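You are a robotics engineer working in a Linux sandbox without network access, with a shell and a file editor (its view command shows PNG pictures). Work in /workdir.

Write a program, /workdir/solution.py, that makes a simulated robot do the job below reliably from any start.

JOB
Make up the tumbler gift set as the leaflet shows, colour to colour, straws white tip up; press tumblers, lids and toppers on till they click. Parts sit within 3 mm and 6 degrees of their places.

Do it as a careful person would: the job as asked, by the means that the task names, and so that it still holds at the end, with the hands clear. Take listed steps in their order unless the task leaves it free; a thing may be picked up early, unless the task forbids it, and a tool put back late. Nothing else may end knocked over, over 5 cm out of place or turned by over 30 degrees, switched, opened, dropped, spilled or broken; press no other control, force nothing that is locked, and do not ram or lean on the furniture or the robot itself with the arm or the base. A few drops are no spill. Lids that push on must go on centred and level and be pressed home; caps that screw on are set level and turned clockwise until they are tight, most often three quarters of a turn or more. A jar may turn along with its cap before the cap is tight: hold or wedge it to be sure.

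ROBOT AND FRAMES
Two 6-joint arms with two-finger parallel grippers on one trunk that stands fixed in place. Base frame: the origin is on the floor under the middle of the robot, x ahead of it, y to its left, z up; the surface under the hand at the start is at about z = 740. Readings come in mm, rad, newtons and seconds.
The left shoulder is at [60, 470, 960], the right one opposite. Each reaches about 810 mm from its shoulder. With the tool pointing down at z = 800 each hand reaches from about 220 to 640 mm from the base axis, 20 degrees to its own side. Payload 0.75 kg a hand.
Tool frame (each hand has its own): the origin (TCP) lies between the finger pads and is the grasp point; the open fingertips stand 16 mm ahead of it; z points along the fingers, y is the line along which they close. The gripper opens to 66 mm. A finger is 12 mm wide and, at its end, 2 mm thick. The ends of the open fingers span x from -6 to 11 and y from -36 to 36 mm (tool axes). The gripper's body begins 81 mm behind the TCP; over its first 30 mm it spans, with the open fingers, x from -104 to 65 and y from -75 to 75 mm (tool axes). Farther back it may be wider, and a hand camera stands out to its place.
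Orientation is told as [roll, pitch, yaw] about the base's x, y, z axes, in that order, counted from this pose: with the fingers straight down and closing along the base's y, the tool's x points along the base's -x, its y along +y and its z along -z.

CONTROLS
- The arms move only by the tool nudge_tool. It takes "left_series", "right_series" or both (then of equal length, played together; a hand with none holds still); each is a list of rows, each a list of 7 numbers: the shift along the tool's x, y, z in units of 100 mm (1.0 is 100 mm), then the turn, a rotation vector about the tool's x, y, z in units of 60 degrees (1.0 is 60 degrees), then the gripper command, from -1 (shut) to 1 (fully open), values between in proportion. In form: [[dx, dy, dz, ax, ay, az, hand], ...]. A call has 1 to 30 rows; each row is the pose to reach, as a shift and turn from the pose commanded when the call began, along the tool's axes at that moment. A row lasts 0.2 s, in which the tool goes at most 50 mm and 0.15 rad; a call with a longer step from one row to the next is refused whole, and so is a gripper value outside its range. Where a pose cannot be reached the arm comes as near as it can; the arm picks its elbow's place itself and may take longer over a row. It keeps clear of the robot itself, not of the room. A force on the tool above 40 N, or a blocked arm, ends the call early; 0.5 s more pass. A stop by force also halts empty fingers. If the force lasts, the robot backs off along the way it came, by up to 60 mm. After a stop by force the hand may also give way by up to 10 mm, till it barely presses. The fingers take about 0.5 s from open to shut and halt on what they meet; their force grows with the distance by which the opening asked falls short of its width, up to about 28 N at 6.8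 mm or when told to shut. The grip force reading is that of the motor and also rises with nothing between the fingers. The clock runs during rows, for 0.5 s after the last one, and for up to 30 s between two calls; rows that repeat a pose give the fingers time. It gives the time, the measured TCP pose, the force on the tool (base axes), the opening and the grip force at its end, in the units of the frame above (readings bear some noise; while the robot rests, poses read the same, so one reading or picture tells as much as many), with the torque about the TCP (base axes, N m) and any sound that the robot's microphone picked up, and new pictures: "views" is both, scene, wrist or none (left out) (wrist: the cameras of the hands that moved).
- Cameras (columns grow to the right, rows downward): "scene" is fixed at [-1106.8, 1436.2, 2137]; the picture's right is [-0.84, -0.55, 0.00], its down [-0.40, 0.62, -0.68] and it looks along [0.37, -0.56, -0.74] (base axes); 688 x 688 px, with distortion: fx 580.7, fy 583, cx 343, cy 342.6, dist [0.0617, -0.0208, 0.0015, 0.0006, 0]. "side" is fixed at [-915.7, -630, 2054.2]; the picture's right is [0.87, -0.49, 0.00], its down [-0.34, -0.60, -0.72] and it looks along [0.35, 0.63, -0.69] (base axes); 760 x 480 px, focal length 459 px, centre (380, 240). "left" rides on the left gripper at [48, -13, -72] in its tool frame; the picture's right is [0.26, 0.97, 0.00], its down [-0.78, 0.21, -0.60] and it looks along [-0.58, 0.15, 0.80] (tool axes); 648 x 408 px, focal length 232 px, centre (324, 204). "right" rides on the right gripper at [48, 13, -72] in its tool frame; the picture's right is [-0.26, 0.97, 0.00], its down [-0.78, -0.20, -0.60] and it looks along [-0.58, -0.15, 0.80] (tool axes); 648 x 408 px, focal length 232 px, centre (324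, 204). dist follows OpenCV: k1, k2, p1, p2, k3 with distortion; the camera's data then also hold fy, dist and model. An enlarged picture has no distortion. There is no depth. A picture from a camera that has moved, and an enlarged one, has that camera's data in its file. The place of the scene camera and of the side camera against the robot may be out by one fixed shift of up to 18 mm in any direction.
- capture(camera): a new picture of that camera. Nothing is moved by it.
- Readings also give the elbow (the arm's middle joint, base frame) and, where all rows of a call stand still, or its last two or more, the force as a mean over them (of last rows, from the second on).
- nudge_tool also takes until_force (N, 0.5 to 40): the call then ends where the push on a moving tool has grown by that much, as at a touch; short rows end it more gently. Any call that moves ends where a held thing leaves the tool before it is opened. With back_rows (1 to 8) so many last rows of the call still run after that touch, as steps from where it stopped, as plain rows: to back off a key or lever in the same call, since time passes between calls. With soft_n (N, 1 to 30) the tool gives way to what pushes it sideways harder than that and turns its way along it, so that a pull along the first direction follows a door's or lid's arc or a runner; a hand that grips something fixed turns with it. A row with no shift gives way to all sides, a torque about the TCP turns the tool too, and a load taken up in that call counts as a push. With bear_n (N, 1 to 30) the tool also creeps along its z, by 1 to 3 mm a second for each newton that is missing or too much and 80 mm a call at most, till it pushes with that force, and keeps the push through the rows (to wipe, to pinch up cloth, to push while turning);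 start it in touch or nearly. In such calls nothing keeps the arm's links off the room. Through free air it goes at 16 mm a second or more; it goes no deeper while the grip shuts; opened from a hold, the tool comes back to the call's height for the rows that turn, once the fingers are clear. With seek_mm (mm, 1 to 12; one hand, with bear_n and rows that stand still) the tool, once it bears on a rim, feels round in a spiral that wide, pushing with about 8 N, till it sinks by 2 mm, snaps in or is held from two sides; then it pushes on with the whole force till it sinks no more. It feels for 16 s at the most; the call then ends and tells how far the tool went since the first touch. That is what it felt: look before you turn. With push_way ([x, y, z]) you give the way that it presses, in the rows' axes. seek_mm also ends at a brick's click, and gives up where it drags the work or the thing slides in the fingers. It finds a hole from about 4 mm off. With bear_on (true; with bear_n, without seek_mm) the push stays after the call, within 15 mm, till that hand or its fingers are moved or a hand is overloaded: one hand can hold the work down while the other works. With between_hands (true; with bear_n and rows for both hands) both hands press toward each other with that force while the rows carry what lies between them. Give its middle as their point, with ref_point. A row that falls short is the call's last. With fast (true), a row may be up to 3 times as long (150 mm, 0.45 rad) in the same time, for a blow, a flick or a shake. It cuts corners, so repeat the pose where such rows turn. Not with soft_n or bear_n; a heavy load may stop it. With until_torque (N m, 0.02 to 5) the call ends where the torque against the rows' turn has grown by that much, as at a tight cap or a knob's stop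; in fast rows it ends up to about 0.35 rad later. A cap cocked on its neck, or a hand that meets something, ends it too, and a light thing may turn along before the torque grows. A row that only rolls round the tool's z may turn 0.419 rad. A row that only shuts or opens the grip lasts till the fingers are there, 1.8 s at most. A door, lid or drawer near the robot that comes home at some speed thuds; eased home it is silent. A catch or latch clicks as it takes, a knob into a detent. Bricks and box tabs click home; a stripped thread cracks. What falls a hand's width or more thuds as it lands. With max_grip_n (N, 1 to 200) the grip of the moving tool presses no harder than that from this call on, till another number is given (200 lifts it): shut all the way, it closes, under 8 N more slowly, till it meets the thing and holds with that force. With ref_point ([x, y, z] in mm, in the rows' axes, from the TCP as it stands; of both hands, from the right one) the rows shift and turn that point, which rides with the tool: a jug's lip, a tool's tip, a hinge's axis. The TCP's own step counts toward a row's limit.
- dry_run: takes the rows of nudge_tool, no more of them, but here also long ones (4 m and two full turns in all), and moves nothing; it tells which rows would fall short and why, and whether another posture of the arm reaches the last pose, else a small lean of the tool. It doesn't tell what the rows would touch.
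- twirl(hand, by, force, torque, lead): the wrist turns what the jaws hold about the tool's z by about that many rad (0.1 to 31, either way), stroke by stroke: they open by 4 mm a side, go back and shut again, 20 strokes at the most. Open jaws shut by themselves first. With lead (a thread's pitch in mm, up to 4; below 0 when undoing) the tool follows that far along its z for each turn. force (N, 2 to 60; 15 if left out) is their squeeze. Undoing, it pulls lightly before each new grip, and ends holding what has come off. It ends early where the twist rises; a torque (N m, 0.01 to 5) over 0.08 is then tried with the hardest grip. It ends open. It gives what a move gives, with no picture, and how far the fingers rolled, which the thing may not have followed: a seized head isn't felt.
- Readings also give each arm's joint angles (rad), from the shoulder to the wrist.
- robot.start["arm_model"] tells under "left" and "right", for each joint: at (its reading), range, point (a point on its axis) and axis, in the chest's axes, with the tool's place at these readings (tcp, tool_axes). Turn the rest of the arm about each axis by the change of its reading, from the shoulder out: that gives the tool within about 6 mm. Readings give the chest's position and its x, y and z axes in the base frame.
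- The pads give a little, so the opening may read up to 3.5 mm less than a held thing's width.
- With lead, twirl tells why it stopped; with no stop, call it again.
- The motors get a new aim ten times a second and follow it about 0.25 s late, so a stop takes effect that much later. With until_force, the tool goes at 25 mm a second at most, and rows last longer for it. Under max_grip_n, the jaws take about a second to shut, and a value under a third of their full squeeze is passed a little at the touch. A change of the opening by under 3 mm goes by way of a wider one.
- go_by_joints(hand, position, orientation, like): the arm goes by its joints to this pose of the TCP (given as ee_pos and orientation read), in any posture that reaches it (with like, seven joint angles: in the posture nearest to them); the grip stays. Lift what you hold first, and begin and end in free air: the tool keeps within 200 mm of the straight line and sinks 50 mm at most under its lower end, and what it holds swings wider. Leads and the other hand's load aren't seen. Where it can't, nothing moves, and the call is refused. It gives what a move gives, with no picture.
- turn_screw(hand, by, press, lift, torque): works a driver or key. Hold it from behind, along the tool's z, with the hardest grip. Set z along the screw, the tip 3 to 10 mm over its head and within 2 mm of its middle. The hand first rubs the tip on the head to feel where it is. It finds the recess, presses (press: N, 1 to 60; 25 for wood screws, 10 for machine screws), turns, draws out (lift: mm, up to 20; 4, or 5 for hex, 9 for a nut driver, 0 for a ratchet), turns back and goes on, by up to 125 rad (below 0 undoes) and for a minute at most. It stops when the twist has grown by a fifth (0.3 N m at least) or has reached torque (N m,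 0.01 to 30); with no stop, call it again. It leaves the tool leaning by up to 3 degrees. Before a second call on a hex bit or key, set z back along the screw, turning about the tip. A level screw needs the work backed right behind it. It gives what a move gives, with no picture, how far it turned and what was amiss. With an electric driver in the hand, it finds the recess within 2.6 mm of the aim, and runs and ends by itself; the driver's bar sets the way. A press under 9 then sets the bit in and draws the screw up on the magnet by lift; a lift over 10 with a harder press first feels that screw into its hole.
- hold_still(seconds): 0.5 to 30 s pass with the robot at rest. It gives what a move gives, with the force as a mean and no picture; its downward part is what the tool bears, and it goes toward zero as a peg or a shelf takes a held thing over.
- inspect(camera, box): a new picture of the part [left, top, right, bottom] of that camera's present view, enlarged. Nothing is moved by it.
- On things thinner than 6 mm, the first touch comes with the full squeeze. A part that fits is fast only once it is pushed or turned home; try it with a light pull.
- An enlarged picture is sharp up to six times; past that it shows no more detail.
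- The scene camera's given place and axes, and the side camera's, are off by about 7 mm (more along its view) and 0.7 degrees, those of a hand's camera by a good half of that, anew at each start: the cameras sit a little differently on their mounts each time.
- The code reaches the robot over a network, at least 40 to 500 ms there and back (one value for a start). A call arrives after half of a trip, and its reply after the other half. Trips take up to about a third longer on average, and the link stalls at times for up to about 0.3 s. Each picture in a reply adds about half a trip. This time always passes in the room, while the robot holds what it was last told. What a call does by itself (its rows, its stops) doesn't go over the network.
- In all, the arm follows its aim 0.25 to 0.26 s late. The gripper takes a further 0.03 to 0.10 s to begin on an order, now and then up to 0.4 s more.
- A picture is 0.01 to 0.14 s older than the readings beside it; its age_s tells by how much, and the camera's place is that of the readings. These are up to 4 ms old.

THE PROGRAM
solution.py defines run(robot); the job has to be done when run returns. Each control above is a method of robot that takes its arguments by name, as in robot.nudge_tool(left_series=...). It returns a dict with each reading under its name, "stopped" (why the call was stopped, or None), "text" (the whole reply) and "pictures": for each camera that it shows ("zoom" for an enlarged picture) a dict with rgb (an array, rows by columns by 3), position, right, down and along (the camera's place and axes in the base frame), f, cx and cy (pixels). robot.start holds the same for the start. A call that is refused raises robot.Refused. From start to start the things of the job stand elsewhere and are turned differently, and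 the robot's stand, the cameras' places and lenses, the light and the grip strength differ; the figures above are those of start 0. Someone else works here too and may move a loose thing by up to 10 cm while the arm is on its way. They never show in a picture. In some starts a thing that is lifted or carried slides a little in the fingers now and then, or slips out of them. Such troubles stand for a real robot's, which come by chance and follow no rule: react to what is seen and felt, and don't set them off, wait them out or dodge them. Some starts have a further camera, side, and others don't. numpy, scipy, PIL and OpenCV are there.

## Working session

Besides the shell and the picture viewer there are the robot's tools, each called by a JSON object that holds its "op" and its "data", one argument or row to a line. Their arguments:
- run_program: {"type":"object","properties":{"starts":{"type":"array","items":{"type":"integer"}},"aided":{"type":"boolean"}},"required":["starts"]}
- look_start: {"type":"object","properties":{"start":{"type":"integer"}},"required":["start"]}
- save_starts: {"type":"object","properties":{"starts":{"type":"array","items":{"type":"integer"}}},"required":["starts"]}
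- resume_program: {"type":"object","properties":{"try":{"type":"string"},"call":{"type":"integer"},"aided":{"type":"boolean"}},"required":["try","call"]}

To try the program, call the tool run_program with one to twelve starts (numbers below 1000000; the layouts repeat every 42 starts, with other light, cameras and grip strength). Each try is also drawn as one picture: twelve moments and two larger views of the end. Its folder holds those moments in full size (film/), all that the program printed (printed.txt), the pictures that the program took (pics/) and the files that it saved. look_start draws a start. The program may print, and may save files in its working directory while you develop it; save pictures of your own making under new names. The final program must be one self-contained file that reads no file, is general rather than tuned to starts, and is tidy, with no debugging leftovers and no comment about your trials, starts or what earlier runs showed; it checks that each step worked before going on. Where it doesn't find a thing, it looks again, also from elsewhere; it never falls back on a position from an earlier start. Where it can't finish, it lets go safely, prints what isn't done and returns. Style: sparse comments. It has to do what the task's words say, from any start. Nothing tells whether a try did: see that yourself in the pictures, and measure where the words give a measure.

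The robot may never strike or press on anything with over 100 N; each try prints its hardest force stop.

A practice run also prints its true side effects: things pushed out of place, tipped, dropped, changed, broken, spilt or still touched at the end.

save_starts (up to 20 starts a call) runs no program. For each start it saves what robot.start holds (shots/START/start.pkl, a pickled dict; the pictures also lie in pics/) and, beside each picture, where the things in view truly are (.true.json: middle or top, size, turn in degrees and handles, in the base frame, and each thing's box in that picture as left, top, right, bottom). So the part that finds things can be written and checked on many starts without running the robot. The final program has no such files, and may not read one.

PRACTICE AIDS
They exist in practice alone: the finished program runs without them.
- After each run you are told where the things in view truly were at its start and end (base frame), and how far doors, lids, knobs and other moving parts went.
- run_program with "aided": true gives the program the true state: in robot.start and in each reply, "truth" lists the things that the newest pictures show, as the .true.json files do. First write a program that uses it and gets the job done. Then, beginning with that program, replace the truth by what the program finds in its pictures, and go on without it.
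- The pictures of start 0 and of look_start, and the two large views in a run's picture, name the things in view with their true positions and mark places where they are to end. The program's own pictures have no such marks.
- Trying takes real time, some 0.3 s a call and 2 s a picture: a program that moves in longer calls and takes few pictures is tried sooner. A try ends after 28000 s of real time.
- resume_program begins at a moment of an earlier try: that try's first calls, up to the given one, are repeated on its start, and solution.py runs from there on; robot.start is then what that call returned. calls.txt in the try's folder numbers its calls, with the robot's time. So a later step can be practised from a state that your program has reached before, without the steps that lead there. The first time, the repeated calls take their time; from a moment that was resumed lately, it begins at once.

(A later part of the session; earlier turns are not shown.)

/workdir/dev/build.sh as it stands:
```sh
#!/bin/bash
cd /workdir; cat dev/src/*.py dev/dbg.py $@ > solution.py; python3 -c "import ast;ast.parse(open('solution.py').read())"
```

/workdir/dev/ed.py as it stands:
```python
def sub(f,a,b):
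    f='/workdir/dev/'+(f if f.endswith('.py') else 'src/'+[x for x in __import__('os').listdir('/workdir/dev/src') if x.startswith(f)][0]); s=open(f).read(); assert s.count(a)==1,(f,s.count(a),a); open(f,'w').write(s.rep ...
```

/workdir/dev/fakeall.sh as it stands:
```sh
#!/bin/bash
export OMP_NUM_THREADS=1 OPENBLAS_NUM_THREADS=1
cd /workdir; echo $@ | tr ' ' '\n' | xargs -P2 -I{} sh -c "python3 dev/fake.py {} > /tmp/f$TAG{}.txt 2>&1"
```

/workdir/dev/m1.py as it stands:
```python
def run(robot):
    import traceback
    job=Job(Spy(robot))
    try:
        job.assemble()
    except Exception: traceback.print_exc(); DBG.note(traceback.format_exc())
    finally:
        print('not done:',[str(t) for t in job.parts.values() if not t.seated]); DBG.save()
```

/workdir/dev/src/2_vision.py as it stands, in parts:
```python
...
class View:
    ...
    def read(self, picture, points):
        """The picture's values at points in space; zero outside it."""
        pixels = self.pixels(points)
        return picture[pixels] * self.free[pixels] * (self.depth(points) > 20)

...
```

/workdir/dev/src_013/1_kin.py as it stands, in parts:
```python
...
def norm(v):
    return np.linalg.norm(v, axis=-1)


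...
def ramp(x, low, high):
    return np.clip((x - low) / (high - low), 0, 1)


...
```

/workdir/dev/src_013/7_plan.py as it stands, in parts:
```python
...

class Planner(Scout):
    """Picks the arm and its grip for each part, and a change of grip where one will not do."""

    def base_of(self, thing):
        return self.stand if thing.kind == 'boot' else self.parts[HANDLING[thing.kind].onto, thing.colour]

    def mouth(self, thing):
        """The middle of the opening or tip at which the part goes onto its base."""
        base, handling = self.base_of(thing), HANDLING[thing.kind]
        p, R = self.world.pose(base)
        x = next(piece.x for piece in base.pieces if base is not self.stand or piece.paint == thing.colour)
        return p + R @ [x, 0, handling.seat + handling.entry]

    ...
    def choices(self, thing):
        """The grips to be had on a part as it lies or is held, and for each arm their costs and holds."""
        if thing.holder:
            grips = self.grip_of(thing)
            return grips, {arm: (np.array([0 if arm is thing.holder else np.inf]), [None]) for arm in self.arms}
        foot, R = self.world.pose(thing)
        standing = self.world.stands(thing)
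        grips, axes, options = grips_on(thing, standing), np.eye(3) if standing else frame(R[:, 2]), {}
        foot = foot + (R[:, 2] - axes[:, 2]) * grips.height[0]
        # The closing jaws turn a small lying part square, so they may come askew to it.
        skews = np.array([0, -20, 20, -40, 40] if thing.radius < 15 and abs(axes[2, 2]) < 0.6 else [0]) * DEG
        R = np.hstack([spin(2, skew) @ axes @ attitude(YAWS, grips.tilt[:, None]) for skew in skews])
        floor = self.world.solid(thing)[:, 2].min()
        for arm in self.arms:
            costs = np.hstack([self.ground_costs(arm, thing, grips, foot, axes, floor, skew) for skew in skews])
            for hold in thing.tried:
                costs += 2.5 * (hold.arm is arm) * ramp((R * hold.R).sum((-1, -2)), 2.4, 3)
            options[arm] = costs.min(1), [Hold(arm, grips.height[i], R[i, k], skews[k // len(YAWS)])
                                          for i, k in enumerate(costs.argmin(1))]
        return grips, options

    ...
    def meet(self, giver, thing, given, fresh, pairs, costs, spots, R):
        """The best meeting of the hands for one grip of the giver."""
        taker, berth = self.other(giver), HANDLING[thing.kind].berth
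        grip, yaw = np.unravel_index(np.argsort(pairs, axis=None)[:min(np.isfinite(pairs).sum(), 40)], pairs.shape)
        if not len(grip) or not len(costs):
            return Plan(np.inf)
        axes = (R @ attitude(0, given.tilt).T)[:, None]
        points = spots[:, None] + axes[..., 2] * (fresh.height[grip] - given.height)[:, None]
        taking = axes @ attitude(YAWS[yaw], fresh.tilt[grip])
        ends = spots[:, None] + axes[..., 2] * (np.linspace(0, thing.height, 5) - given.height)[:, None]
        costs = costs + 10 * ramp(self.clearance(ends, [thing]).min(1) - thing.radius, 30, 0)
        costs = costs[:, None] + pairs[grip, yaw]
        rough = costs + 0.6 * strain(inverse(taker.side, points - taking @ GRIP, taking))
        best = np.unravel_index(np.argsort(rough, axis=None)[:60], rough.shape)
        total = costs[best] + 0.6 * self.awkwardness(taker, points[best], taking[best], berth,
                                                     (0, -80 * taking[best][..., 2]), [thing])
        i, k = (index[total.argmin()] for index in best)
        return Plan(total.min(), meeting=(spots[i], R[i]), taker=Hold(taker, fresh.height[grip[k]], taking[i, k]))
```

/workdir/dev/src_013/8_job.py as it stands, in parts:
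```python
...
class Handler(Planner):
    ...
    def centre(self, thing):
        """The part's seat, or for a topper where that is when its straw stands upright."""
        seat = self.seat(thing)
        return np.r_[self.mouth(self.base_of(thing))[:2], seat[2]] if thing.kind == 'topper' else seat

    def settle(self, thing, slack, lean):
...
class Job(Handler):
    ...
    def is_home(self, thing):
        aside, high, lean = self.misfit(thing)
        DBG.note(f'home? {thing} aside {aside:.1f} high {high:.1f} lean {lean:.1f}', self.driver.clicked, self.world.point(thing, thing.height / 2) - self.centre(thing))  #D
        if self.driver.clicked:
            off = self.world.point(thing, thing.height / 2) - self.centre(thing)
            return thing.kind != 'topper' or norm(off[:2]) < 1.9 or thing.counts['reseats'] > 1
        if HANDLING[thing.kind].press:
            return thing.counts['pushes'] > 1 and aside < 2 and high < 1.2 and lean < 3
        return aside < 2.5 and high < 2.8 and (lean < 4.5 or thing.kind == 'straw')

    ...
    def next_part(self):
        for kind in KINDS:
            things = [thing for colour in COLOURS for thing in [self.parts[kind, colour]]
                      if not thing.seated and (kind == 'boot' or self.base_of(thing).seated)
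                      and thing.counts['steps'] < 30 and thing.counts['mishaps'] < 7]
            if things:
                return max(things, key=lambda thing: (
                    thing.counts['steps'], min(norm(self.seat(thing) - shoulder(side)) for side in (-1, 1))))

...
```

```bash
cd /workdir; export OMP_NUM_THREADS=1 OPENBLAS_NUM_THREADS=1; cat > /tmp/e.py <<'E'
exec(open('/workdir/dev/ed.py').read())
sub('8','''        """The part's seat, or for a topper where that is when its straw stands upright."""
        seat = self.seat(thing)
        return np.r_[self.mouth(self.base_of(thing))[:2], seat[2]] if thing.kind == 'topper' else seat
''','''        """The part's seat; a topper sways with its straw, so it belongs over the lid's hole and the ring."""
        seat = self.seat(thing)
        if thing.kind == 'topper':
            hole, ring = (self.mouth(self.parts[kind, thing.colour]) for kind in ('straw', 'boot'))
            seat[:2] = (hole + np.clip(0.3 * (ring - hole), -0.5, 0.5))[:2]
        return seat
''')
sub('8','''            return thing.kind != 'topper' or norm(off[:2]) < 1.9 or thing.counts['reseats'] > 1
''','''            reseats = thing.counts['reseats']
            return thing.kind != 'topper' or norm(off[:2]) < 1.4 + 0.5 * reseats or reseats > 1
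''')
sub('7','''        costs = costs[:, None] + pairs[grip, yaw]
''','''        costs = costs[:, None] + pairs[grip, yaw] + repetition(thing, taker, taking)
''')
sub('7','''            for hold in thing.tried:
                costs += 2.5 * (hold.arm is arm) * ramp((R * hold.R).sum((-1, -2)), 2.4, 3)
''','''            costs += repetition(thing, arm, R)
''')
sub('7','''class Planner(Scout):
''','''def repetition(thing, arm, R):
    """Cost of coming at a part as in a try that failed."""
    return sum(2.5 * ramp((R * hold.R).sum((-1, -2)), 2.4, 3) for hold in thing.tried if hold.arm is arm)


class Planner(Scout):
''')
sub('8',"thing.counts['steps'] < 30 and thing.counts['mishaps'] < 7]","thing.counts['steps'] < 36 and thing.counts['mishaps'] < 9]")
E
python3 /tmp/e.py; dev/fakeall.sh 12 14; grep -e MISHAP -e END -e LIMIT -e Error /tmp/f12.txt /tmp/f14.txt; cat dev/src/6_scout.py
```

```text
/tmp/f12.txt:END 12 426 743 79 []
/tmp/f14.txt:END 14 461 795 83 []


# ---------------------------------------------------------------- looking for the parts

KINDS = ('boot', 'tumbler', 'lid', 'straw', 'topper')

# Where the survey looks: x, y outward from the middle of the bench, heading outward and slope.
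MIDDLE = 70.0
SURVEY = ((620, 30, -20, 65), (390, 0, -30, 65), (400, 130, 0, 50), (380, 380, 45, 50), (390, 260, -15, 65),
          (620, 270, -8, 65), (560, 330, 0, 50), (620, 510, 8, 65), (390, 510, 10, 65), (400, 400, -35, 50))

Audition = namedtuple('Audition', 'merit middle axis state')


def overhead(heading, slope, distance):
    return lambda h, s, reach, gaze: ((wrapped(h - heading) / 0.35) ** 2 + ((s - slope) / 0.16) ** 2
                                      + ((reach - distance) / 60) ** 2 + ((gaze - 0.3) / 0.1) ** 2)


def sideways(heading, slope, avoid):
    return lambda h, s, reach, gaze: (7 * np.cos(h - heading) ** 2 + ((s - slope) / 0.2) ** 2
                                      + ((reach - 210) / 80) ** 2 + ((gaze - 0.5) / 0.25) ** 2
                                      + sum(3 * ramp(abs(wrapped(h - old)), 0.6, 0.15) for old in avoid))


class Scout(Pilot):
    """Finds the stand and the parts, at the start and whenever one is not where it was."""

    def __init__(self, robot):
        super().__init__(robot)
        self.stand = self.world.add('stand', COLOURS)
        self.parts = {(kind, colour): self.world.add(kind, colour) for kind in KINDS for colour in COLOURS}
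        self.sockets = {colour: self.world.add('socket', colour) for colour in COLOURS}
        self.first_views, self.first_scene = [], []

    def glance(self, arm, point, wish, subjects=()):
        """A picture of a point, if the arm is free and can get one."""
        if self.held(arm):
            return []
        self.park(self.other(arm))
        q = self.vantage(arm, point, wish)[1]
        if q is None:
            return []
        arm.jaws = OPEN
        self.travel(arm, q)
        view = self.picture(arm, subjects)
        DBG.look(self, view, [])  #D
        return [view]

    def sweep(self, turn=0.0):
        views = []
        for arm in self.arms:
            for x, y, heading, slope in SURVEY:
                wish = overhead(-arm.side * (heading + turn) * DEG, slope * DEG, 370 + 4 * (65 - slope))
                views += self.glance(arm, np.array([x, MIDDLE - arm.side * y, TABLE]), wish)
        return views

    def revisit(self, views, count):
        """Fit what is known to earlier pictures, then place their cameras by the result."""
        for view in views:
            self.world.drift(view.arm, view.q, 400)
            self.world.aim(view)
            self.align(view, count)
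        for view in views:
            self.world.drift(view.arm, view.q, 4000)
            self.world.aim(view)

    def place_stand(self, views):
        world, stand = self.world, self.stand
        sightings = [find_stand(view) for view in views]
        order = np.argsort([-sighting[0] for sighting in sightings])
        score, colours, middle, yaw = sightings[order[0]]
        if score > 0.4:
            stand.colour, stand.pieces = colours, pieces_of('stand', colours)
            world.put(stand, np.r_[middle[:2], TABLE], spin(2, yaw), [30, 30, 0.1, 0.05, 0.05, 6])
            self.revisit([views[i] for i in order], 1)

    def identify(self, views, things, sure=0.3):
        """Place the things that the pictures show standing, the clearest first; return the doubtful ones."""
        world, doubtful = self.world, {}
        for least in (0.52, sure, sure):
            solids = self.solids()
            for thing in [thing for thing in things if thing.p is None]:
                field = votes(views, thing.kind, thing.colour, solids)
                for other in world.known():
                    if not other.holder and other.kind != 'socket':
                        field[norm((GROUND - world.pose(other)[0])[..., :2]) < 0.8 * (other.radius + thing.radius)] = 0
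                score, spot = doubtful[thing] = peaks(field, 1)[0]
                if score > (least if thing.kind == 'tumbler' else least + 0.1):
                    DBG.note(f'  found {thing} {score:.2f}', spot)  #D
                    world.put(thing, spot, np.eye(3), [4, 4, 2, 1, 1, 0])
                    if thing.kind == 'straw':
                        world.tie(self.sockets[thing.colour], thing, spot, [0.5, 0.5, 0.5, 0, 0, 0])
        self.revisit(views, 8)
        return {thing: spot for thing, (score, spot) in doubtful.items() if thing.p is None and score > 0.1}

    def solids(self, margin=0.0):
        return [self.world.solid(thing, margin) for thing in self.world.known() if not thing.holder]

    def circle(self, point, distance=380.0, subjects=()):
        """Pictures of a point from several sides."""
        free = sorted((arm for arm in self.arms if not self.held(arm)), key=lambda arm: norm(point - shoulder(arm.side)))
        sides = [(arm, turn) for arm in free[:1] for turn in (-65, 0, 65)]
        sides += [(arm, 0) for arm in free[1:] if norm(point - shoulder(arm.side)) < 560 + distance]
        slope = (55 if point[2] < TABLE + 100 else 35) * DEG
        return [view for arm, turn in sides for view in self.glance(
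            arm, point, overhead(bearing(point - shoulder(arm.side)) + turn * DEG, slope, distance), subjects)]

    def survey(self):
        world, things = self.world, list(self.parts.values())
        for arm in self.arms:
            world.find_mount(world.view(arm, self.robot.start['pictures'][arm.name]))
            self.driver.jump(arm, self.raised(arm, arm.q, CRUISE))
        views = []
        for turn in (0, 30):
            views += self.sweep(turn)
            if self.stand.p is None:
                self.place_stand(views)
            if self.stand.p is None:
                continue
            for thing, spot in self.identify(views, things).items():
                closer = self.circle(spot)
                self.revisit(closer, 4)
                self.identify(closer, [thing], 0.22)
            if all(thing.p is not None for thing in things):
                break
        if self.stand.p is None:
            raise Mishap('the gift stand was not found')
        self.terrain = Terrain.carved(views, self.solids(4))
        self.first_views, self.first_scene = views, world.scene()

    def sightings(self, thing, views, near):
        """Where the pictures show a part's colour that was not there at first, the likeliest place first."""
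        traces, voxels = Traces(thing, views, near, self.world.scene()), Terrain.VOXELS[:, :, :40] - [48, 0, 0]
        share = traces.share(voxels, 5)
        shown = (share > 0.6) & (np.minimum(*(norm((voxels - shoulder(side))[..., :2]) for side in (-1, 1))) < 740)
        if any(other is thing for other, *_ in self.first_scene):
            shown[shown] = Traces(thing, self.first_views, near, self.first_scene).share(voxels[shown], 7) < 0.6
        resting = [blob for blob in blobs(voxels, share * shown) if self.clearance(blob).min() < 10 + thing.radius]
        found = [(rating - min(norm((middle - near)[:2]) / 2000, 0.2), middle, axis)
                 for blob in resting[:4] for rating, middle, axis in traces.poses(blob)[:1]]
        DBG.note('  sightings', *[f'{r:.2f} {m} {a}' for r, m, a in found])  #D
        return [(middle, axis) for rating, middle, axis in sorted(found, key=lambda pose: -pose[0]) if rating > 0.33]

    def audition(self, thing, views, middle, axis):
        """Fit a part to pictures from one starting pose; return the merit and the filter's state."""
        world, fits = self.world, []
        before = world.x, world.P
        world.x, world.P = world.x.copy(), world.P.copy()
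        world.put(thing, middle - axis * thing.height / 2, frame(axis), [3, 3, 3] + [min(8, 300 / thing.height)] * 3,
                  pivot=thing.height / 2)
        for view in views * 2:
            world.drift(view.arm, view.q, 400)
            fits.append(world.fit(view, thing))
        fits = fits[len(views):]
        merit = sum(fit.seen * max(2 * fit.share - 1, -0.3) for fit in fits)
        merit += 12 * axis[2] - 10 * max(TABLE - 5 - world.solid(thing)[:, 2].min(), 0)
        if thing.kind == 'boot':
            merit += 30 * sum(openness(view, *world.pose(thing)) for view in views)
        DBG.note(f'  pose merit {merit:.0f}', world.point(thing, thing.height / 2), world.pose(thing)[1][:, 2], [f'{f.seen} {f.share:.2f}' for f in fits])  #D
        result = Audition(merit * (sum(map(matches, fits)) > 1), world.point(thing, thing.height / 2),
                          world.pose(thing)[1][:, 2], (world.x, world.P, thing.p, thing.R))
        (world.x, world.P), thing.p = before, None
        return result

    def adopt(self, thing, views, poses):
        """Give a part whichever of these poses its outline fits best, if any; a lying one is also tried end for end."""
        trials = [self.audition(thing, views, middle, axis) for _, middle, axis in poses]
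        for again in (True, True, False):
            best = max(trials, key=lambda trial: trial.merit)
            if again and best.merit > 0 and best.axis[2] < 0.9:
                trials += [self.audition(thing, views, best.middle, way * best.axis) for way in (1, -1)]
        if best.merit > 0:
            self.world.x, self.world.P, thing.p, thing.R = best.state

    def scrutinise(self, thing, views, middle, axis):
        """Take close pictures of a sighting and settle from them how the part lies."""
        ends = middle + np.outer([-0.5, 0.5], axis) * thing.height
        closer = self.circle(middle, 200 + thing.height / 2, surround(ends, thing.radius + 20))
        self.revisit(closer, 3)
        around = middle + np.outer(np.linspace(-0.2, 0.2, 9), axis) * thing.height
        self.adopt(thing, closer, Traces(thing, closer + views, middle, self.world.scene()).poses(around))

    def search(self, thing, top=0.0):
        """Look for a thing about where it was, then all over the bench."""
        near = self.world.pose(self.stand)[0] if thing.last is None else np.r_[thing.last[:2], TABLE]
        self.cautions = [Block(*near[:2], max(top, TRAY_FLOOR + thing.height) + 30, 150)]
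        try:
            for pictures in (lambda: self.circle(near), self.sweep):
                views = pictures()
                self.revisit(views, 4)
                if views and thing is self.stand:
                    self.place_stand(views)
                elif views:
                    for rank, (middle, axis) in enumerate(self.sightings(thing, views, near)[:2]):
                        thing.last = thing.last if rank else middle
                        if thing.p is None:
                            self.scrutinise(thing, views, middle, axis)
                if thing.p is not None:
                    DBG.located(self, thing)  #D
                    return
        finally:
            self.cautions = []
        raise Mishap(f'the {thing} was not found')
```

```bash
cd /workdir; dev/build.sh dev/m1.py; cp -r dev/src dev/src_014
```

```text
(no output)
```

{"op": "run_program", "data": {
  "starts": [12,1,2,5,7,9,10,11]
}}

```text
start 12: the program ran to its end; ended at 1158 s after 499 calls; force stops 0; side effects: none; picture: runs/014_start12/film.png
truly, at the start (base frame, mm): gift stand middle [514.0, 144.0, 755.0], turned -110.0 degrees; pink boot middle [441.0, 414.0, 757.0], turned -10.0 degrees; pink straw middle [435.0, -176.0, 826.0], turned -90.0 degrees; teal boot middle [678.0, 426.0, 753.0], turned 45.0 degrees; teal straw middle [530.0, -176.0, 826.0], turned -90.0 degrees; purple boot middle [305.0, 237.0, 753.0], turned 1.0 degrees; purple straw middle [340.0, -176.0, 826.0], turned -90.0 degrees; pink skinny tumbler middle [530.0, 456.0, 809.0], turned -90.0 degrees; pink straw lid middle [306.0, -291.0, 749.0], turned 6.0 degrees; pink straw topper middle [346.0, 132.0, 752.0], turned 39.0 degrees; teal skinny tumbler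 middle [399.0, 552.0, 805.0], turned 0.0 degrees; teal straw lid middle [327.0, -74.0, 753.0], turned 88.0 degrees; teal straw topper middle [390.0, -139.0, 756.0], turned -149.0 degrees; purple skinny tumbler middle [506.0, 551.0, 805.0], turned -112.0 degrees; purple straw lid middle [431.0, -278.0, 749.0], turned 98.0 degrees; purple straw topper middle [301.0, 57.0, 752.0], turned 151.0 degrees
truly, at the end (base frame, mm): gift stand middle [514.0, 144.0, 755.0], turned -110.0 degrees; pink boot middle [549.0, 224.0, 775.0], turned -20.0 degrees; pink straw middle [548.0, 223.0, 861.0], turned -149.0 degrees; teal boot middle [520.0, 142.0, 775.0], turned 26.0 degrees; teal straw middle [520.0, 143.0, 861.0], turned -1.0 degrees; purple boot middle [491.0, 60.0, 775.0], turned 50.0 degrees; purple straw middle [491.0, 59.0, 861.0], turned -70.0 degrees; pink skinny tumbler middle [549.0, 224.0, 831.0], turned -120.0 degrees; pink straw lid middle [549.0, 224.0, 897.0], turned 42.0 degrees; pink straw topper middle [548.0, 224.0, 946.0], turned 58.0 degrees; teal skinny tumbler middle [520.0, 142.0, 831.0], turned -49.0 degrees; teal straw lid middle [520.0, 142.0, 897.0], turned 95.0 degrees; teal straw topper middle [520.0, 143.0, 946.0], turned -120.0 degrees; purple skinny tumbler middle [491.0, 60.0, 831.0], turned -162.0 degrees; purple straw lid middle [491.0, 60.0, 897.0], turned 66.0 degrees; purple straw topper middle [491.0, 59.0, 946.0], turned -159.0 degrees
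not done: []
calls 499 wall 1846 sim 1157.7

start 1: the program ran to its end; ended at 1186 s after 498 calls; force stops 0; side effects: none; picture: runs/014_start1/film.png
truly, at the start (base frame, mm): gift stand middle [527.0, 191.0, 755.0], turned 85.0 degrees; pink boot middle [441.0, 460.0, 757.0], turned 27.0 degrees; pink straw middle [462.0, -125.0, 826.0], turned -90.0 degrees; teal boot middle [537.0, 393.0, 757.0], turned -91.0 degrees; teal straw middle [557.0, -125.0, 826.0], turned -90.0 degrees; purple boot middle [620.0, 534.0, 753.0], turned 168.0 degrees; purple straw middle [367.0, -124.0, 826.0], turned -90.0 degrees; pink skinny tumbler middle [330.0, 495.0, 809.0], turned -36.0 degrees; pink straw lid middle [459.0, -183.0, 749.0], turned -141.0 degrees; pink straw topper middle [388.0, -19.0, 756.0], turned -24.0 degrees; teal skinny tumbler middle [332.0, 274.0, 805.0], turned 153.0 degrees; teal straw lid middle [343.0, 62.0, 751.0], turned 104.0 degrees; teal straw topper middle [407.0, -89.0, 756.0], turned -170.0 degrees; purple skinny tumbler middle [419.0, 594.0, 805.0], turned -180.0 degrees; purple straw lid middle [318.0, 152.0, 749.0], turned -165.0 degrees; purple straw topper middle [473.0, 8.0, 756.0], turned -41.0 degrees
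truly, at the end (base frame, mm): gift stand middle [527.0, 191.0, 755.0], turned 85.0 degrees; pink boot middle [514.0, 106.0, 775.0], turned -12.0 degrees; pink straw middle [515.0, 105.0, 861.0], turned -92.0 degrees; teal boot middle [521.0, 190.0, 775.0], turned -111.0 degrees; teal straw middle [521.0, 189.0, 861.0], turned -40.0 degrees; purple boot middle [529.0, 276.0, 775.0], turned 137.0 degrees; purple straw middle [528.0, 276.0, 861.0], turned -51.0 degrees; pink skinny tumbler middle [514.0, 106.0, 831.0], turned -71.0 degrees; pink straw lid middle [514.0, 106.0, 897.0], turned 149.0 degrees; pink straw topper middle [515.0, 105.0, 946.0], turned -4.0 degrees; teal skinny tumbler middle [521.0, 190.0, 831.0], turned 163.0 degrees; teal straw lid middle [521.0, 190.0, 897.0], turned 135.0 degrees; teal straw topper middle [521.0, 190.0, 946.0], turned -140.0 degrees; purple skinny tumbler middle [529.0, 276.0, 831.0], turned 140.0 degrees; purple straw lid middle [529.0, 276.0, 897.0], turned -135.0 degrees; purple straw topper middle [528.0, 276.0, 946.0], turned -61.0 degrees
not done: []
calls 498 wall 1834 sim 1186.1

start 2: the program ran to its end; ended at 1125 s after 506 calls; force stops 0; side effects: none; picture: runs/014_start2/film.png
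truly, at the start (base frame, mm): gift stand middle [450.0, 51.0, 755.0], turned -89.0 degrees; pink boot middle [686.0, 314.0, 753.0], turned -126.0 degrees; pink straw middle [385.0, -276.0, 826.0], turned -90.0 degrees; teal boot middle [373.0, 266.0, 757.0], turned -69.0 degrees; teal straw middle [480.0, -276.0, 826.0], turned -90.0 degrees; purple boot middle [289.0, 89.0, 753.0], turned -168.0 degrees; purple straw middle [290.0, -276.0, 826.0], turned -90.0 degrees; pink skinny tumbler middle [357.0, 361.0, 809.0], turned 160.0 degrees; pink straw lid middle [298.0, -13.0, 749.0], turned 161.0 degrees; pink straw topper middle [447.0, -227.0, 756.0], turned -33.0 degrees; teal skinny tumbler middle [309.0, 457.0, 805.0], turned 94.0 degrees; teal straw lid middle [333.0, -385.0, 749.0], turned 44.0 degrees; teal straw topper middle [452.0, -370.0, 752.0], turned 70.0 degrees; purple skinny tumbler middle [454.0, 248.0, 809.0], turned -91.0 degrees; purple straw lid middle [340.0, -154.0, 753.0], turned 28.0 degrees; purple straw topper middle [506.0, -211.0, 756.0], turned 158.0 degrees
truly, at the end (base frame, mm): gift stand middle [450.0, 51.0, 755.0], turned -89.0 degrees; pink boot middle [456.0, 137.0, 775.0], turned -98.0 degrees; pink straw middle [456.0, 138.0, 861.0], turned 18.0 degrees; teal boot middle [457.0, 52.0, 775.0], turned -159.0 degrees; teal straw middle [457.0, 52.0, 861.0], turned -1.0 degrees; purple boot middle [458.0, -35.0, 775.0], turned 150.0 degrees; purple straw middle [459.0, -34.0, 861.0], turned -50.0 degrees; pink skinny tumbler middle [456.0, 137.0, 831.0], turned 140.0 degrees; pink straw lid middle [456.0, 137.0, 897.0], turned -179.0 degrees; pink straw topper middle [456.0, 137.0, 946.0], turned 78.0 degrees; teal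 skinny tumbler middle [457.0, 52.0, 831.0], turned 43.0 degrees; teal straw lid middle [457.0, 52.0, 897.0], turned -16.0 degrees; teal straw topper middle [457.0, 52.0, 946.0], turned -171.0 degrees; purple skinny tumbler middle [458.0, -35.0, 831.0], turned -142.0 degrees; purple straw lid middle [458.0, -35.0, 897.0], turned 47.0 degrees; purple straw topper middle [458.0, -35.0, 946.0], turned -163.0 degrees
the pink boot is not where it was
not done: []
calls 506 wall 1706 sim 1124.5

start 5: the program ran to its end; ended at 1049 s after 519 calls; force stops 0; side effects: none; picture: runs/014_start5/film.png
truly, at the start (base frame, mm): gift stand middle [475.0, 200.0, 755.0], turned -90.0 degrees; pink boot middle [648.0, 538.0, 753.0], turned 55.0 degrees; pink straw middle [435.0, -126.0, 826.0], turned -90.0 degrees; teal boot middle [584.0, 225.0, 753.0], turned -168.0 degrees; teal straw middle [530.0, -126.0, 826.0], turned -90.0 degrees; purple boot middle [348.0, 152.0, 753.0], turned 164.0 degrees; purple straw middle [340.0, -126.0, 826.0], turned -90.0 degrees; pink skinny tumbler middle [357.0, 419.0, 809.0], turned 163.0 degrees; pink straw lid middle [336.0, -226.0, 749.0], turned -92.0 degrees; pink straw topper middle [318.0, 74.0, 752.0], turned -94.0 degrees; teal skinny tumbler middle [312.0, 320.0, 805.0], turned 146.0 degrees; teal straw lid middle [411.0, 10.0, 753.0], turned -106.0 degrees; teal straw topper middle [386.0, -132.0, 756.0], turned 162.0 degrees; purple skinny tumbler middle [433.0, 613.0, 805.0], turned 109.0 degrees; purple straw lid middle [465.0, -73.0, 753.0], turned -87.0 degrees; purple straw topper middle [495.0, -240.0, 752.0], turned -99.0 degrees
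truly, at the end (base frame, mm): gift stand middle [475.0, 200.0, 755.0], turned -90.0 degrees; pink boot middle [482.0, 286.0, 775.0], turned 25.0 degrees; pink straw middle [482.0, 286.0, 861.0], turned -80.0 degrees; teal boot middle [482.0, 199.0, 775.0], turned 150.0 degrees; teal straw middle [483.0, 200.0, 861.0], turned 9.0 degrees; purple boot middle [481.0, 113.0, 775.0], turned 173.0 degrees; purple straw middle [480.0, 113.0, 861.0], turned -62.0 degrees; pink skinny tumbler middle [482.0, 286.0, 831.0], turned 153.0 degrees; pink straw lid middle [482.0, 286.0, 897.0], turned -33.0 degrees; pink straw topper middle [482.0, 286.0, 946.0], turned -54.0 degrees; teal skinny tumbler middle [482.0, 199.0, 831.0], turned 147.0 degrees; teal straw lid middle [482.0, 199.0, 897.0], turned -96.0 degrees; teal straw topper middle [482.0, 200.0, 946.0], turned 171.0 degrees; purple skinny tumbler middle [481.0, 113.0, 831.0], turned 48.0 degrees; purple straw lid middle [481.0, 113.0, 897.0], turned -78.0 degrees; purple straw topper middle [481.0, 113.0, 946.0], turned -89.0 degrees
not done: []
calls 519 wall 1643 sim 1049.1

start 7: the program ran to its end; ended at 948 s after 487 calls; force stops 0; side effects: none; picture: runs/014_start7/film.png
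truly, at the start (base frame, mm): gift stand middle [502.0, -2.0, 755.0], turned -78.0 degrees; pink boot middle [422.0, 209.0, 757.0], turned -90.0 degrees; pink straw middle [433.0, -320.0, 826.0], turned -89.0 degrees; teal boot middle [517.0, 209.0, 757.0], turned -90.0 degrees; teal straw middle [528.0, -318.0, 826.0], turned -89.0 degrees; purple boot middle [354.0, 82.0, 753.0], turned -168.0 degrees; purple straw middle [338.0, -322.0, 826.0], turned -89.0 degrees; pink skinny tumbler middle [314.0, 273.0, 809.0], turned 129.0 degrees; pink straw lid middle [432.0, -411.0, 749.0], turned 30.0 degrees; pink straw topper middle [351.0, -118.0, 752.0], turned -108.0 degrees; teal skinny tumbler middle [330.0, 408.0, 805.0], turned -99.0 degrees; teal straw lid middle [302.0, -26.0, 749.0], turned -10.0 degrees; teal straw topper middle [697.0, -329.0, 752.0], turned -73.0 degrees; purple skinny tumbler middle [450.0, 316.0, 809.0], turned -63.0 degrees; purple straw lid middle [337.0, -489.0, 749.0], turned 105.0 degrees; purple straw topper middle [368.0, -294.0, 756.0], turned -3.0 degrees
truly, at the end (base frame, mm): gift stand middle [502.0, -2.0, 755.0], turned -78.0 degrees; pink boot middle [491.0, 84.0, 775.0], turned -58.0 degrees; pink straw middle [490.0, 83.0, 861.0], turned 8.0 degrees; teal boot middle [508.0, -2.0, 775.0], turned -109.0 degrees; teal straw middle [507.0, -1.0, 861.0], turned -18.0 degrees; purple boot middle [527.0, -84.0, 775.0], turned 171.0 degrees; purple straw middle [527.0, -83.0, 861.0], turned -48.0 degrees; pink skinny tumbler middle [491.0, 84.0, 831.0], turned 129.0 degrees; pink straw lid middle [491.0, 84.0, 897.0], turned 1.0 degrees; pink straw topper middle [491.0, 83.0, 946.0], turned -88.0 degrees; teal skinny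 tumbler middle [508.0, -2.0, 831.0], turned -179.0 degrees; teal straw lid middle [508.0, -2.0, 897.0], turned 40.0 degrees; teal straw topper middle [507.0, -1.0, 946.0], turned -23.0 degrees; purple skinny tumbler middle [527.0, -84.0, 831.0], turned -114.0 degrees; purple straw lid middle [527.0, -84.0, 897.0], turned -125.0 degrees; purple straw topper middle [527.0, -83.0, 946.0], turned 126.0 degrees
not done: []
calls 487 wall 1567 sim 947.9

start 9: the program ran to its end; ended at 1152 s after 523 calls; force stops 0; side effects: none; picture: runs/014_start9/film.png
truly, at the start (base frame, mm): gift stand middle [425.0, 250.0, 755.0], turned -90.0 degrees; pink boot middle [694.0, 593.0, 753.0], turned 107.0 degrees; pink straw middle [385.0, -76.0, 826.0], turned -90.0 degrees; teal boot middle [528.0, 344.0, 753.0], turned 174.0 degrees; teal straw middle [480.0, -76.0, 826.0], turned -90.0 degrees; purple boot middle [335.0, 464.0, 757.0], turned 38.0 degrees; purple straw middle [290.0, -76.0, 826.0], turned -90.0 degrees; pink skinny tumbler middle [427.0, 483.0, 809.0], turned -4.0 degrees; pink straw lid middle [312.0, 279.0, 749.0], turned -11.0 degrees; pink straw topper middle [340.0, -193.0, 752.0], turned -40.0 degrees; teal skinny tumbler middle [391.0, 646.0, 805.0], turned -90.0 degrees; teal straw lid middle [310.0, 131.0, 749.0], turned 3.0 degrees; teal straw topper middle [424.0, -32.0, 756.0], turned 44.0 degrees; purple skinny tumbler middle [577.0, 638.0, 805.0], turned -23.0 degrees; purple straw lid middle [411.0, 56.0, 753.0], turned 65.0 degrees; purple straw topper middle [444.0, -91.0, 756.0], turned 38.0 degrees
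truly, at the end (base frame, mm): gift stand middle [425.0, 250.0, 755.0], turned -90.0 degrees; pink boot middle [432.0, 336.0, 775.0], turned 126.0 degrees; pink straw middle [432.0, 336.0, 861.0], turned -47.0 degrees; teal boot middle [431.0, 251.0, 775.0], turned -56.0 degrees; teal straw middle [430.0, 251.0, 861.0], turned -50.0 degrees; purple boot middle [432.0, 163.0, 775.0], turned -65.0 degrees; purple straw middle [432.0, 164.0, 861.0], turned -60.0 degrees; pink skinny tumbler middle [432.0, 336.0, 831.0], turned -32.0 degrees; pink straw lid middle [432.0, 336.0, 897.0], turned 20.0 degrees; pink straw topper middle [432.0, 337.0, 946.0], turned 20.0 degrees; teal skinny tumbler middle [431.0, 251.0, 831.0], turned -31.0 degrees; teal straw lid middle [431.0, 251.0, 897.0], turned 23.0 degrees; teal straw topper middle [430.0, 251.0, 946.0], turned 64.0 degrees; purple skinny tumbler middle [432.0, 163.0, 831.0], turned -143.0 degrees; purple straw lid middle [432.0, 163.0, 897.0], turned 95.0 degrees; purple straw topper middle [432.0, 164.0, 946.0], turned 60.0 degrees
the purple topper is not where it was
not done: []
calls 523 wall 1774 sim 1151.8

start 10: the program ran to its end; ended at 1192 s after 553 calls; force stops 0; side effects: none; picture: runs/014_start10/film.png
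truly, at the start (base frame, mm): gift stand middle [512.0, 97.0, 755.0], turned 107.0 degrees; pink boot middle [700.0, 347.0, 753.0], turned 152.0 degrees; pink straw middle [435.0, -226.0, 826.0], turned -90.0 degrees; teal boot middle [308.0, 129.0, 753.0], turned -8.0 degrees; teal straw middle [530.0, -226.0, 826.0], turned -90.0 degrees; purple boot middle [342.0, 343.0, 757.0], turned 22.0 degrees; purple straw middle [340.0, -226.0, 826.0], turned -90.0 degrees; pink skinny tumbler middle [486.0, 499.0, 805.0], turned -23.0 degrees; pink straw lid middle [660.0, -216.0, 749.0], turned -4.0 degrees; pink straw topper middle [476.0, -358.0, 752.0], turned 166.0 degrees; teal skinny tumbler middle [391.0, 508.0, 805.0], turned -100.0 degrees; teal straw lid middle [463.0, -153.0, 753.0], turned 178.0 degrees; teal straw topper middle [537.0, -177.0, 756.0], turned 145.0 degrees; purple skinny tumbler middle [518.0, 343.0, 809.0], turned 38.0 degrees; purple straw lid middle [391.0, -381.0, 749.0], turned -90.0 degrees; purple straw topper middle [293.0, -27.0, 752.0], turned -164.0 degrees
truly, at the end (base frame, mm): gift stand middle [512.0, 97.0, 755.0], turned 107.0 degrees; pink boot middle [531.0, 12.0, 775.0], turned 130.0 degrees; pink straw middle [530.0, 13.0, 861.0], turned 29.0 degrees; teal boot middle [507.0, 95.0, 775.0], turned 30.0 degrees; teal straw middle [508.0, 96.0, 861.0], turned 8.0 degrees; purple boot middle [483.0, 177.0, 775.0], turned 12.0 degrees; purple straw middle [482.0, 178.0, 861.0], turned -160.0 degrees; pink skinny tumbler middle [531.0, 12.0, 831.0], turned -143.0 degrees; pink straw lid middle [531.0, 12.0, 897.0], turned 6.0 degrees; pink straw topper middle [530.0, 12.0, 946.0], turned -64.0 degrees; teal skinny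 tumbler middle [507.0, 95.0, 831.0], turned -151.0 degrees; teal straw lid middle [507.0, 95.0, 897.0], turned -93.0 degrees; teal straw topper middle [506.0, 93.0, 946.0], turned -127.0 degrees; purple skinny tumbler middle [483.0, 177.0, 831.0], turned 18.0 degrees; purple straw lid middle [483.0, 177.0, 897.0], turned -27.0 degrees; purple straw topper middle [483.0, 177.0, 946.0], turned -114.0 degrees
the pink lid is not where it was
not done: []
calls 553 wall 1895 sim 1192.2

start 11: the program ran to its end; ended at 1158 s after 509 calls; force stops 0; side effects: none; picture: runs/014_start11/film.png
truly, at the start (base frame, mm): gift stand middle [470.0, -10.0, 755.0], turned -88.0 degrees; pink boot middle [585.0, 119.0, 753.0], turned 0.0 degrees; pink straw middle [435.0, -326.0, 826.0], turned -90.0 degrees; teal boot middle [467.0, 202.0, 757.0], turned 59.0 degrees; teal straw middle [530.0, -326.0, 826.0], turned -90.0 degrees; purple boot middle [325.0, 234.0, 757.0], turned 140.0 degrees; purple straw middle [340.0, -326.0, 826.0], turned -90.0 degrees; pink skinny tumbler middle [456.0, 310.0, 809.0], turned 24.0 degrees; pink straw lid middle [691.0, -281.0, 749.0], turned 138.0 degrees; pink straw topper middle [582.0, -58.0, 752.0], turned 2.0 degrees; teal skinny tumbler middle [681.0, 392.0, 805.0], turned -86.0 degrees; teal straw lid middle [406.0, -505.0, 749.0], turned 174.0 degrees; teal straw topper middle [620.0, -299.0, 752.0], turned 131.0 degrees; purple skinny tumbler middle [351.0, 397.0, 805.0], turned 16.0 degrees; purple straw lid middle [312.0, -89.0, 749.0], turned -1.0 degrees; purple straw topper middle [489.0, -297.0, 756.0], turned -57.0 degrees
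truly, at the end (base frame, mm): gift stand middle [470.0, -10.0, 755.0], turned -88.0 degrees; pink boot middle [474.0, 77.0, 775.0], turned -5.0 degrees; pink straw middle [473.0, 77.0, 861.0], turned 29.0 degrees; teal boot middle [476.0, -10.0, 775.0], turned -16.0 degrees; teal straw middle [477.0, -10.0, 861.0], turned -19.0 degrees; purple boot middle [478.0, -97.0, 775.0], turned 28.0 degrees; purple straw middle [477.0, -97.0, 861.0], turned -80.0 degrees; pink skinny tumbler middle [474.0, 77.0, 831.0], turned 7.0 degrees; pink straw lid middle [474.0, 77.0, 897.0], turned -147.0 degrees; pink straw topper middle [474.0, 77.0, 946.0], turned 82.0 degrees; teal skinny tumbler middle [476.0, -10.0, 831.0], turned 176.0 degrees; teal straw lid middle [476.0, -10.0, 897.0], turned -66.0 degrees; teal straw topper middle [477.0, -10.0, 946.0], turned -170.0 degrees; purple skinny tumbler middle [478.0, -97.0, 831.0], turned -54.0 degrees; purple straw lid middle [478.0, -97.0, 897.0], turned -21.0 degrees; purple straw topper middle [478.0, -97.0, 946.0], turned -37.0 degrees
not done: []
calls 509 wall 1834 sim 1157.4
```

```bash
cd /workdir; grep -H "home? .* topper" runs/014_*/notes.txt | cut -c6-130 | sed 's/.notes.txt//' ; python3 dev/sm.py 014 | grep -e == -e '!' -e '^      ' -e THUD -e VIA -e 'A.* A' | cut -c1-170
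```

```text
014_start1:[429] home? pink topper aside 0.4 high -0.3 lean 0.3 True [ 0.6 -0.6 13.1]
014_start1:[460] home? teal topper aside 0.5 high -0.2 lean 0.3 True [ 0.3 -0.9 13.3]
014_start1:[487] home? purple topper aside 0.4 high -0.2 lean 0.7 True [-0.2 -0.6 13.3]
014_start10:[460] home? pink topper aside 0.2 high -0.4 lean 0.4 True [-1.   0.2 13.1]
014_start10:[490] home? teal topper aside 0.2 high -0.1 lean 1.9 True [-1.1 -1.4 13.3]
014_start10:[504] home? teal topper aside 0.4 high 0.2 lean 1.4 True [-0.9 -1.7 13.6]
014_start10:[515] home? teal topper aside 0.3 high 0.0 lean 1.3 True [-0.9 -1.6 13.5]
014_start10:[542] home? purple topper aside 0.3 high -0.2 lean 0.5 True [ 0.4  0.  13.3]
014_start11:[445] home? teal topper aside 0.5 high -0.2 lean 0.7 True [ 0.9  0.2 13.3]
014_start11:[471] home? pink topper aside 0.3 high -0.4 lean 0.6 True [ 0.3  0.8 13.1]
014_start11:[498] home? purple topper aside 0.3 high -0.2 lean 0.7 True [-0.3 -0.3 13.2]
014_start12:[434] home? purple topper aside 0.2 high -0.3 lean 0.2 True [-0.9 -0.8 13.2]
014_start12:[461] home? teal topper aside 0.3 high -0.3 lean 0.4 True [-0.8 -0.  13.2]
014_start12:[488] home? pink topper aside 0.2 high -0.2 lean 0.1 True [-0.6 -0.2 13.2]
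014_start2:[434] home? purple topper aside 0.1 high -0.3 lean 0.2 True [ 0.8  0.1 13.1]
014_start2:[466] home? teal topper aside 0.1 high -0.2 lean 0.5 True [ 0.7  0.7 13.2]
014_start2:[495] home? pink topper aside 0.0 high -0.2 lean 0.1 True [-0.2  0.6 13.3]
014_start5:[451] home? purple topper aside 0.3 high -0.1 lean 0.2 True [-0.3 -0.3 13.4]
014_start5:[479] home? teal topper aside 0.1 high -0.2 lean 0.2 True [ 0.6  0.1 13.2]
014_start5:[508] home? pink topper aside 0.3 high -0.3 lean 0.4 True [ 0.3 -0.5 13.1]
014_start7:[419] home? teal topper aside 0.4 high -0.2 lean 0.3 True [-0.5  0.2 13.2]
014_start7:[448] home? purple topper aside 0.4 high -0.2 lean 0.4 True [ 0.   1.1 13.2]
014_start7:[476] home? pink topper aside 0.4 high -0.1 lean 0.1 True [ 0.  -0.5 13.3]
014_start9:[442] home? purple topper aside 0.2 high -0.2 lean 0.8 True [ 1.   0.5 13.2]
014_start9:[468] home? teal topper aside 0.3 high -0.3 lean 0.4 True [ 0.   0.6 13.1]
014_start9:[512] home? pink topper aside 0.2 high -0.3 lean 0.9 True [ 0.6  0.6 13.2]
== 014_start1
207 pi lid r c5.5 t29 VIA
281 pu lid l c0.4 t0 o0.7 !ltum A SNAP p13
334 te stra r c4.1 t-70 VIA o5.0 A
401 pi topp l c0.2 t20 o1.2 A SNAP !rstr
429 te topp l c0.8 t31 o1.4 A SNAP p12 !rstr
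== 014_start10
 44 pi boot l c2.2 t31 o0.8 !lsta A
275 pu lid r c2.5 t0 VIA
320 pi stra r c4.2 t50 o6.2 o1.1 !llid
      [342] pink straw: the pink lid is not where it was o5.9 A
== 014_start11
194 pu tumb l c2.0 t10 VIA
352 pi stra r c4.2 t50 o6.4 o1.1 A A
== 014_start12
267 pi lid r c2.7 t-0 VIA
339 te stra r c4.8 t-70 VIA o5.2 A
== 014_start2
104 pi boot l c6.8 t40 !lboo
      [108] pink boot: the pink boot is not where it was
      [122] located pink boot [679.7 373.1 749.2] [  0.3   0.4 100. ] None
== 014_start5
274 pi lid r c2.6 t-0 VIA
406 pu topp r c2.6 t-0 VIA
== 014_start7
152 pu tumb l c2.2 t10 VIA
== 014_start9
271 pi lid l c0.3 t0 o0.6 !ltum A SNAP p14
389 pu topp l c2.1 t30 !ltop
      [392] purple topper: the purple topper is not where it was
      [414] located purple topper [478.4 -24.1 756.6] [  0.5  -0.1 100. ] None
468 pi topp r c2.2 t0 VIA
```

View /workdir/runs/014_start10/film.png

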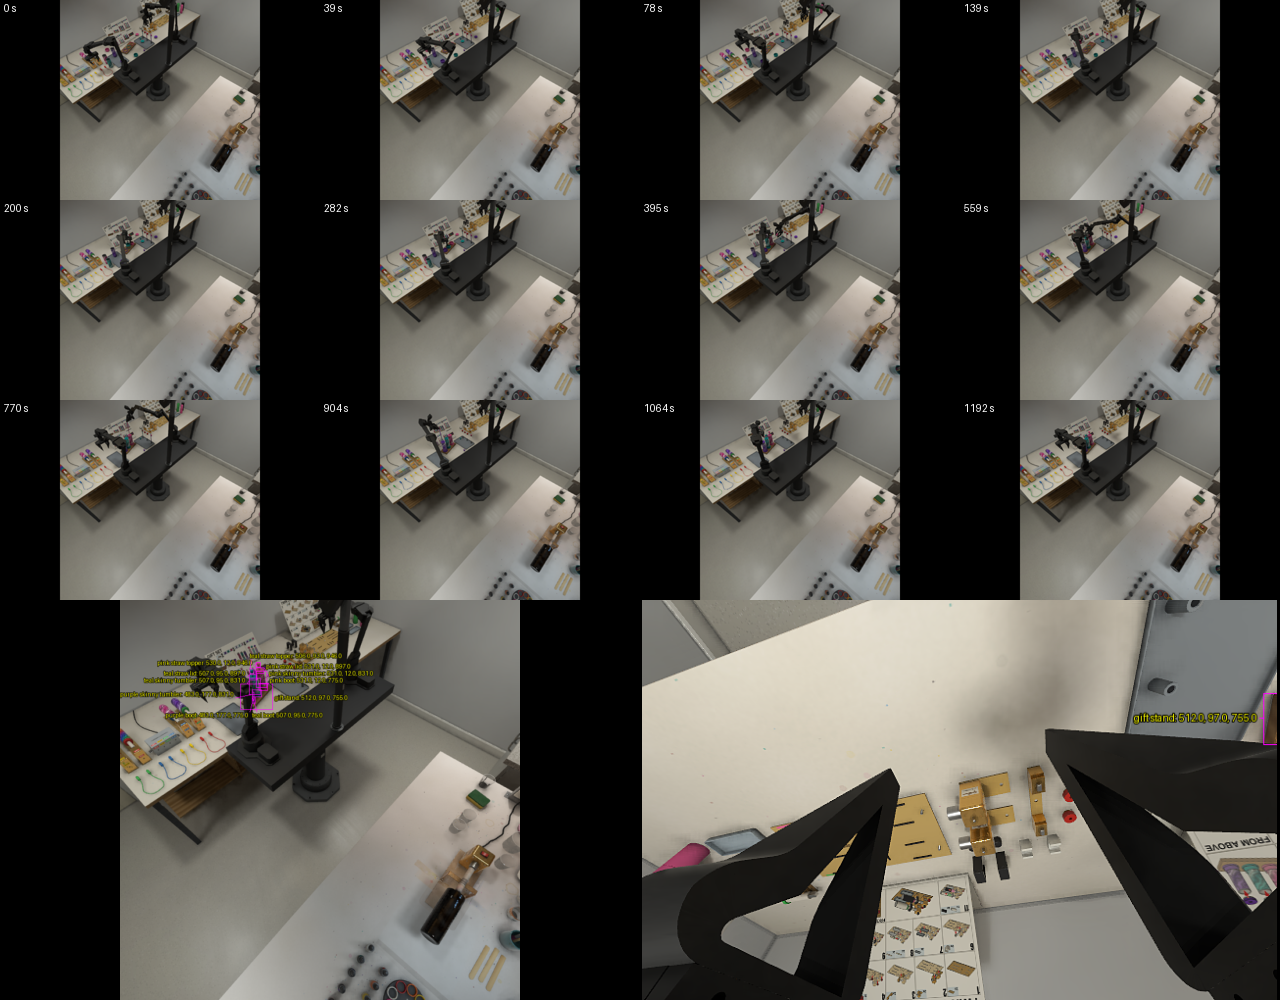

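```bash
cd /workdir; cat dev/nt.sh; dev/nt.sh 014_10 476 516 | cut -c1-200; dev/nt.sh 014_10 330 346 | cut -c1-200
```

```text
#!/bin/bash
# nt.sh RUN from to
d=$(ls -d /workdir/runs/${1/_/_start}); awk -v a=$2 -v b=$3 '{n=substr($1,2)+0} n>=a&&n<=b' $d/notes.txt | grep -v "${4:-travel}" | sed -e 's/  */ /g' -e "s/'F', //" -e 's/TRUE//' -e 's/; the commanded pose.*//' | cut -c1-200
[476] look l f1006 teal straw 46 0.74 0 | teal topper 41 1.00 0
[478] look r f382 teal straw 52 0.87 2 | teal topper 75 0.99 0
[479] look l f1155 teal straw 49 0.73 0 | teal topper 47 0.85 0
[480] servo [0.8 0.9 0.5]
[481] servo [-1. -0.8 -1.5]
[482] servo [ 0.3 -0.7 -0. ]
[482] above est off [ 0.3 -0.8 13.5] lean [-0. 0.2] ([2.7, 2.8, -1.1], 33.2) 22.4 
[483] in est off [-1.1 -0.6 2.5] lean [0.3 0.2] ([1.0, 1.0, -0.9], 33.3) 22.4 
[484] down est off [-0.3 0.2 1. ] lean [-0. -0.1] ([-1.8, -1.0, -0.1], 33.2) 22.4 
[485] TEXT None ['heard: snap']
[485] pushed [-0.4 -1.3 -0. ] ([0.9, 0.8, 9.6], 32.6)
[485] pressed est off [-0.9 -1.4 -0.9] lean [0.4 0.4] click ([0.9, 0.8, 9.6], 32.6) 22.4 
[489] look r f406 teal straw 12 1.00 1 | teal topper 82 0.90 0
[490] look l f1153 teal straw 16 1.00 4 | teal topper 88 0.98 1
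[490] left est off [ 0.1 0. -0.1] lean [-1.5 -1.3] click ([-6.3, -7.5, -3.6], 0.0) 39.0 
[490] home? teal topper aside 0.2 high -0.1 lean 1.9 True [-1.1 -1.4 13.3]
[493] look l f546 teal topper 65 0.91 0
[495] look l f477 teal topper 70 0.89 0
[495] servo [0.3 0.9 0.1]
[497] look l f428 teal topper 71 0.97 0
[497] servo [1.4 1. 1.3]
[498] servo [-1.8 0.2 0.3]
[500] gap 22.6 ([5.7, -6.2, 1.6], 32.7)
[504] look l f546 teal straw 0 0.00 0 !! | teal topper 70 0.94 0
[504] left est off [ 0.3 -0.2 0.2] lean [-1. -1.] click ([1.0, 0.1, 0.4], 0.0) 65.9 
[504] home? teal topper aside 0.4 high 0.2 lean 1.4 True [-0.9 -1.7 13.6]
[506] look l f534 teal topper 65 0.89 0
[508] look l f475 teal topper 70 0.93 0
[508] servo [ 0.2 0.2 -0.6]
[510] look l f432 teal topper 74 0.92 0
[510] servo [ 1. -0.1 0.9]
[511] gap 22.0 ([-4.4, 4.2, 0.6], 32.9)
[515] look l f548 teal straw 0 0.00 0 !! | teal topper 69 0.94 0
[515] left est off [0.4 0. 0. ] lean [-0.9 -0.8] click ([0.1, 0.3, 0.6], 0.1) 65.9 
[515] home? teal topper aside 0.3 high 0.0 lean 1.3 True [-0.9 -1.6 13.5]
[515] purple topper: left cost 0.1 tilt 10 yaw -90 h 16 axis z 1.00 skew 0 None None
[330] look r f232 pink straw 33 0.91 0
[330] held cost 2.2 tilt 50 h 154 None None None
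[332] look r f232 pink lid 0 0.00 0 !! | pink straw 35 0.91 0
[332] observe cost 3.1 doubt 6.2 at -155
[334] look r f429 pink lid 0 0.00 0 !! | pink straw 43 0.79 1
[335] look l f875 pink lid 78 0.96 0 | pink straw 36 0.92 2
[335] observe cost 8.0 doubt 1.1 at 117
[338] look r f422 pink lid 0 0.00 0 !! | pink straw 43 0.86 0
[339] look l f955 pink lid 81 1.00 7 | pink straw 36 0.94 0
[341] look r f407 pink lid 0 0.00 0 !! | pink straw 43 0.86 0
[342] look l f1086 pink lid 79 0.03 0 !! | pink straw 28 0.89 16
[342] MISHAP pink straw: the pink lid is not where it was
```

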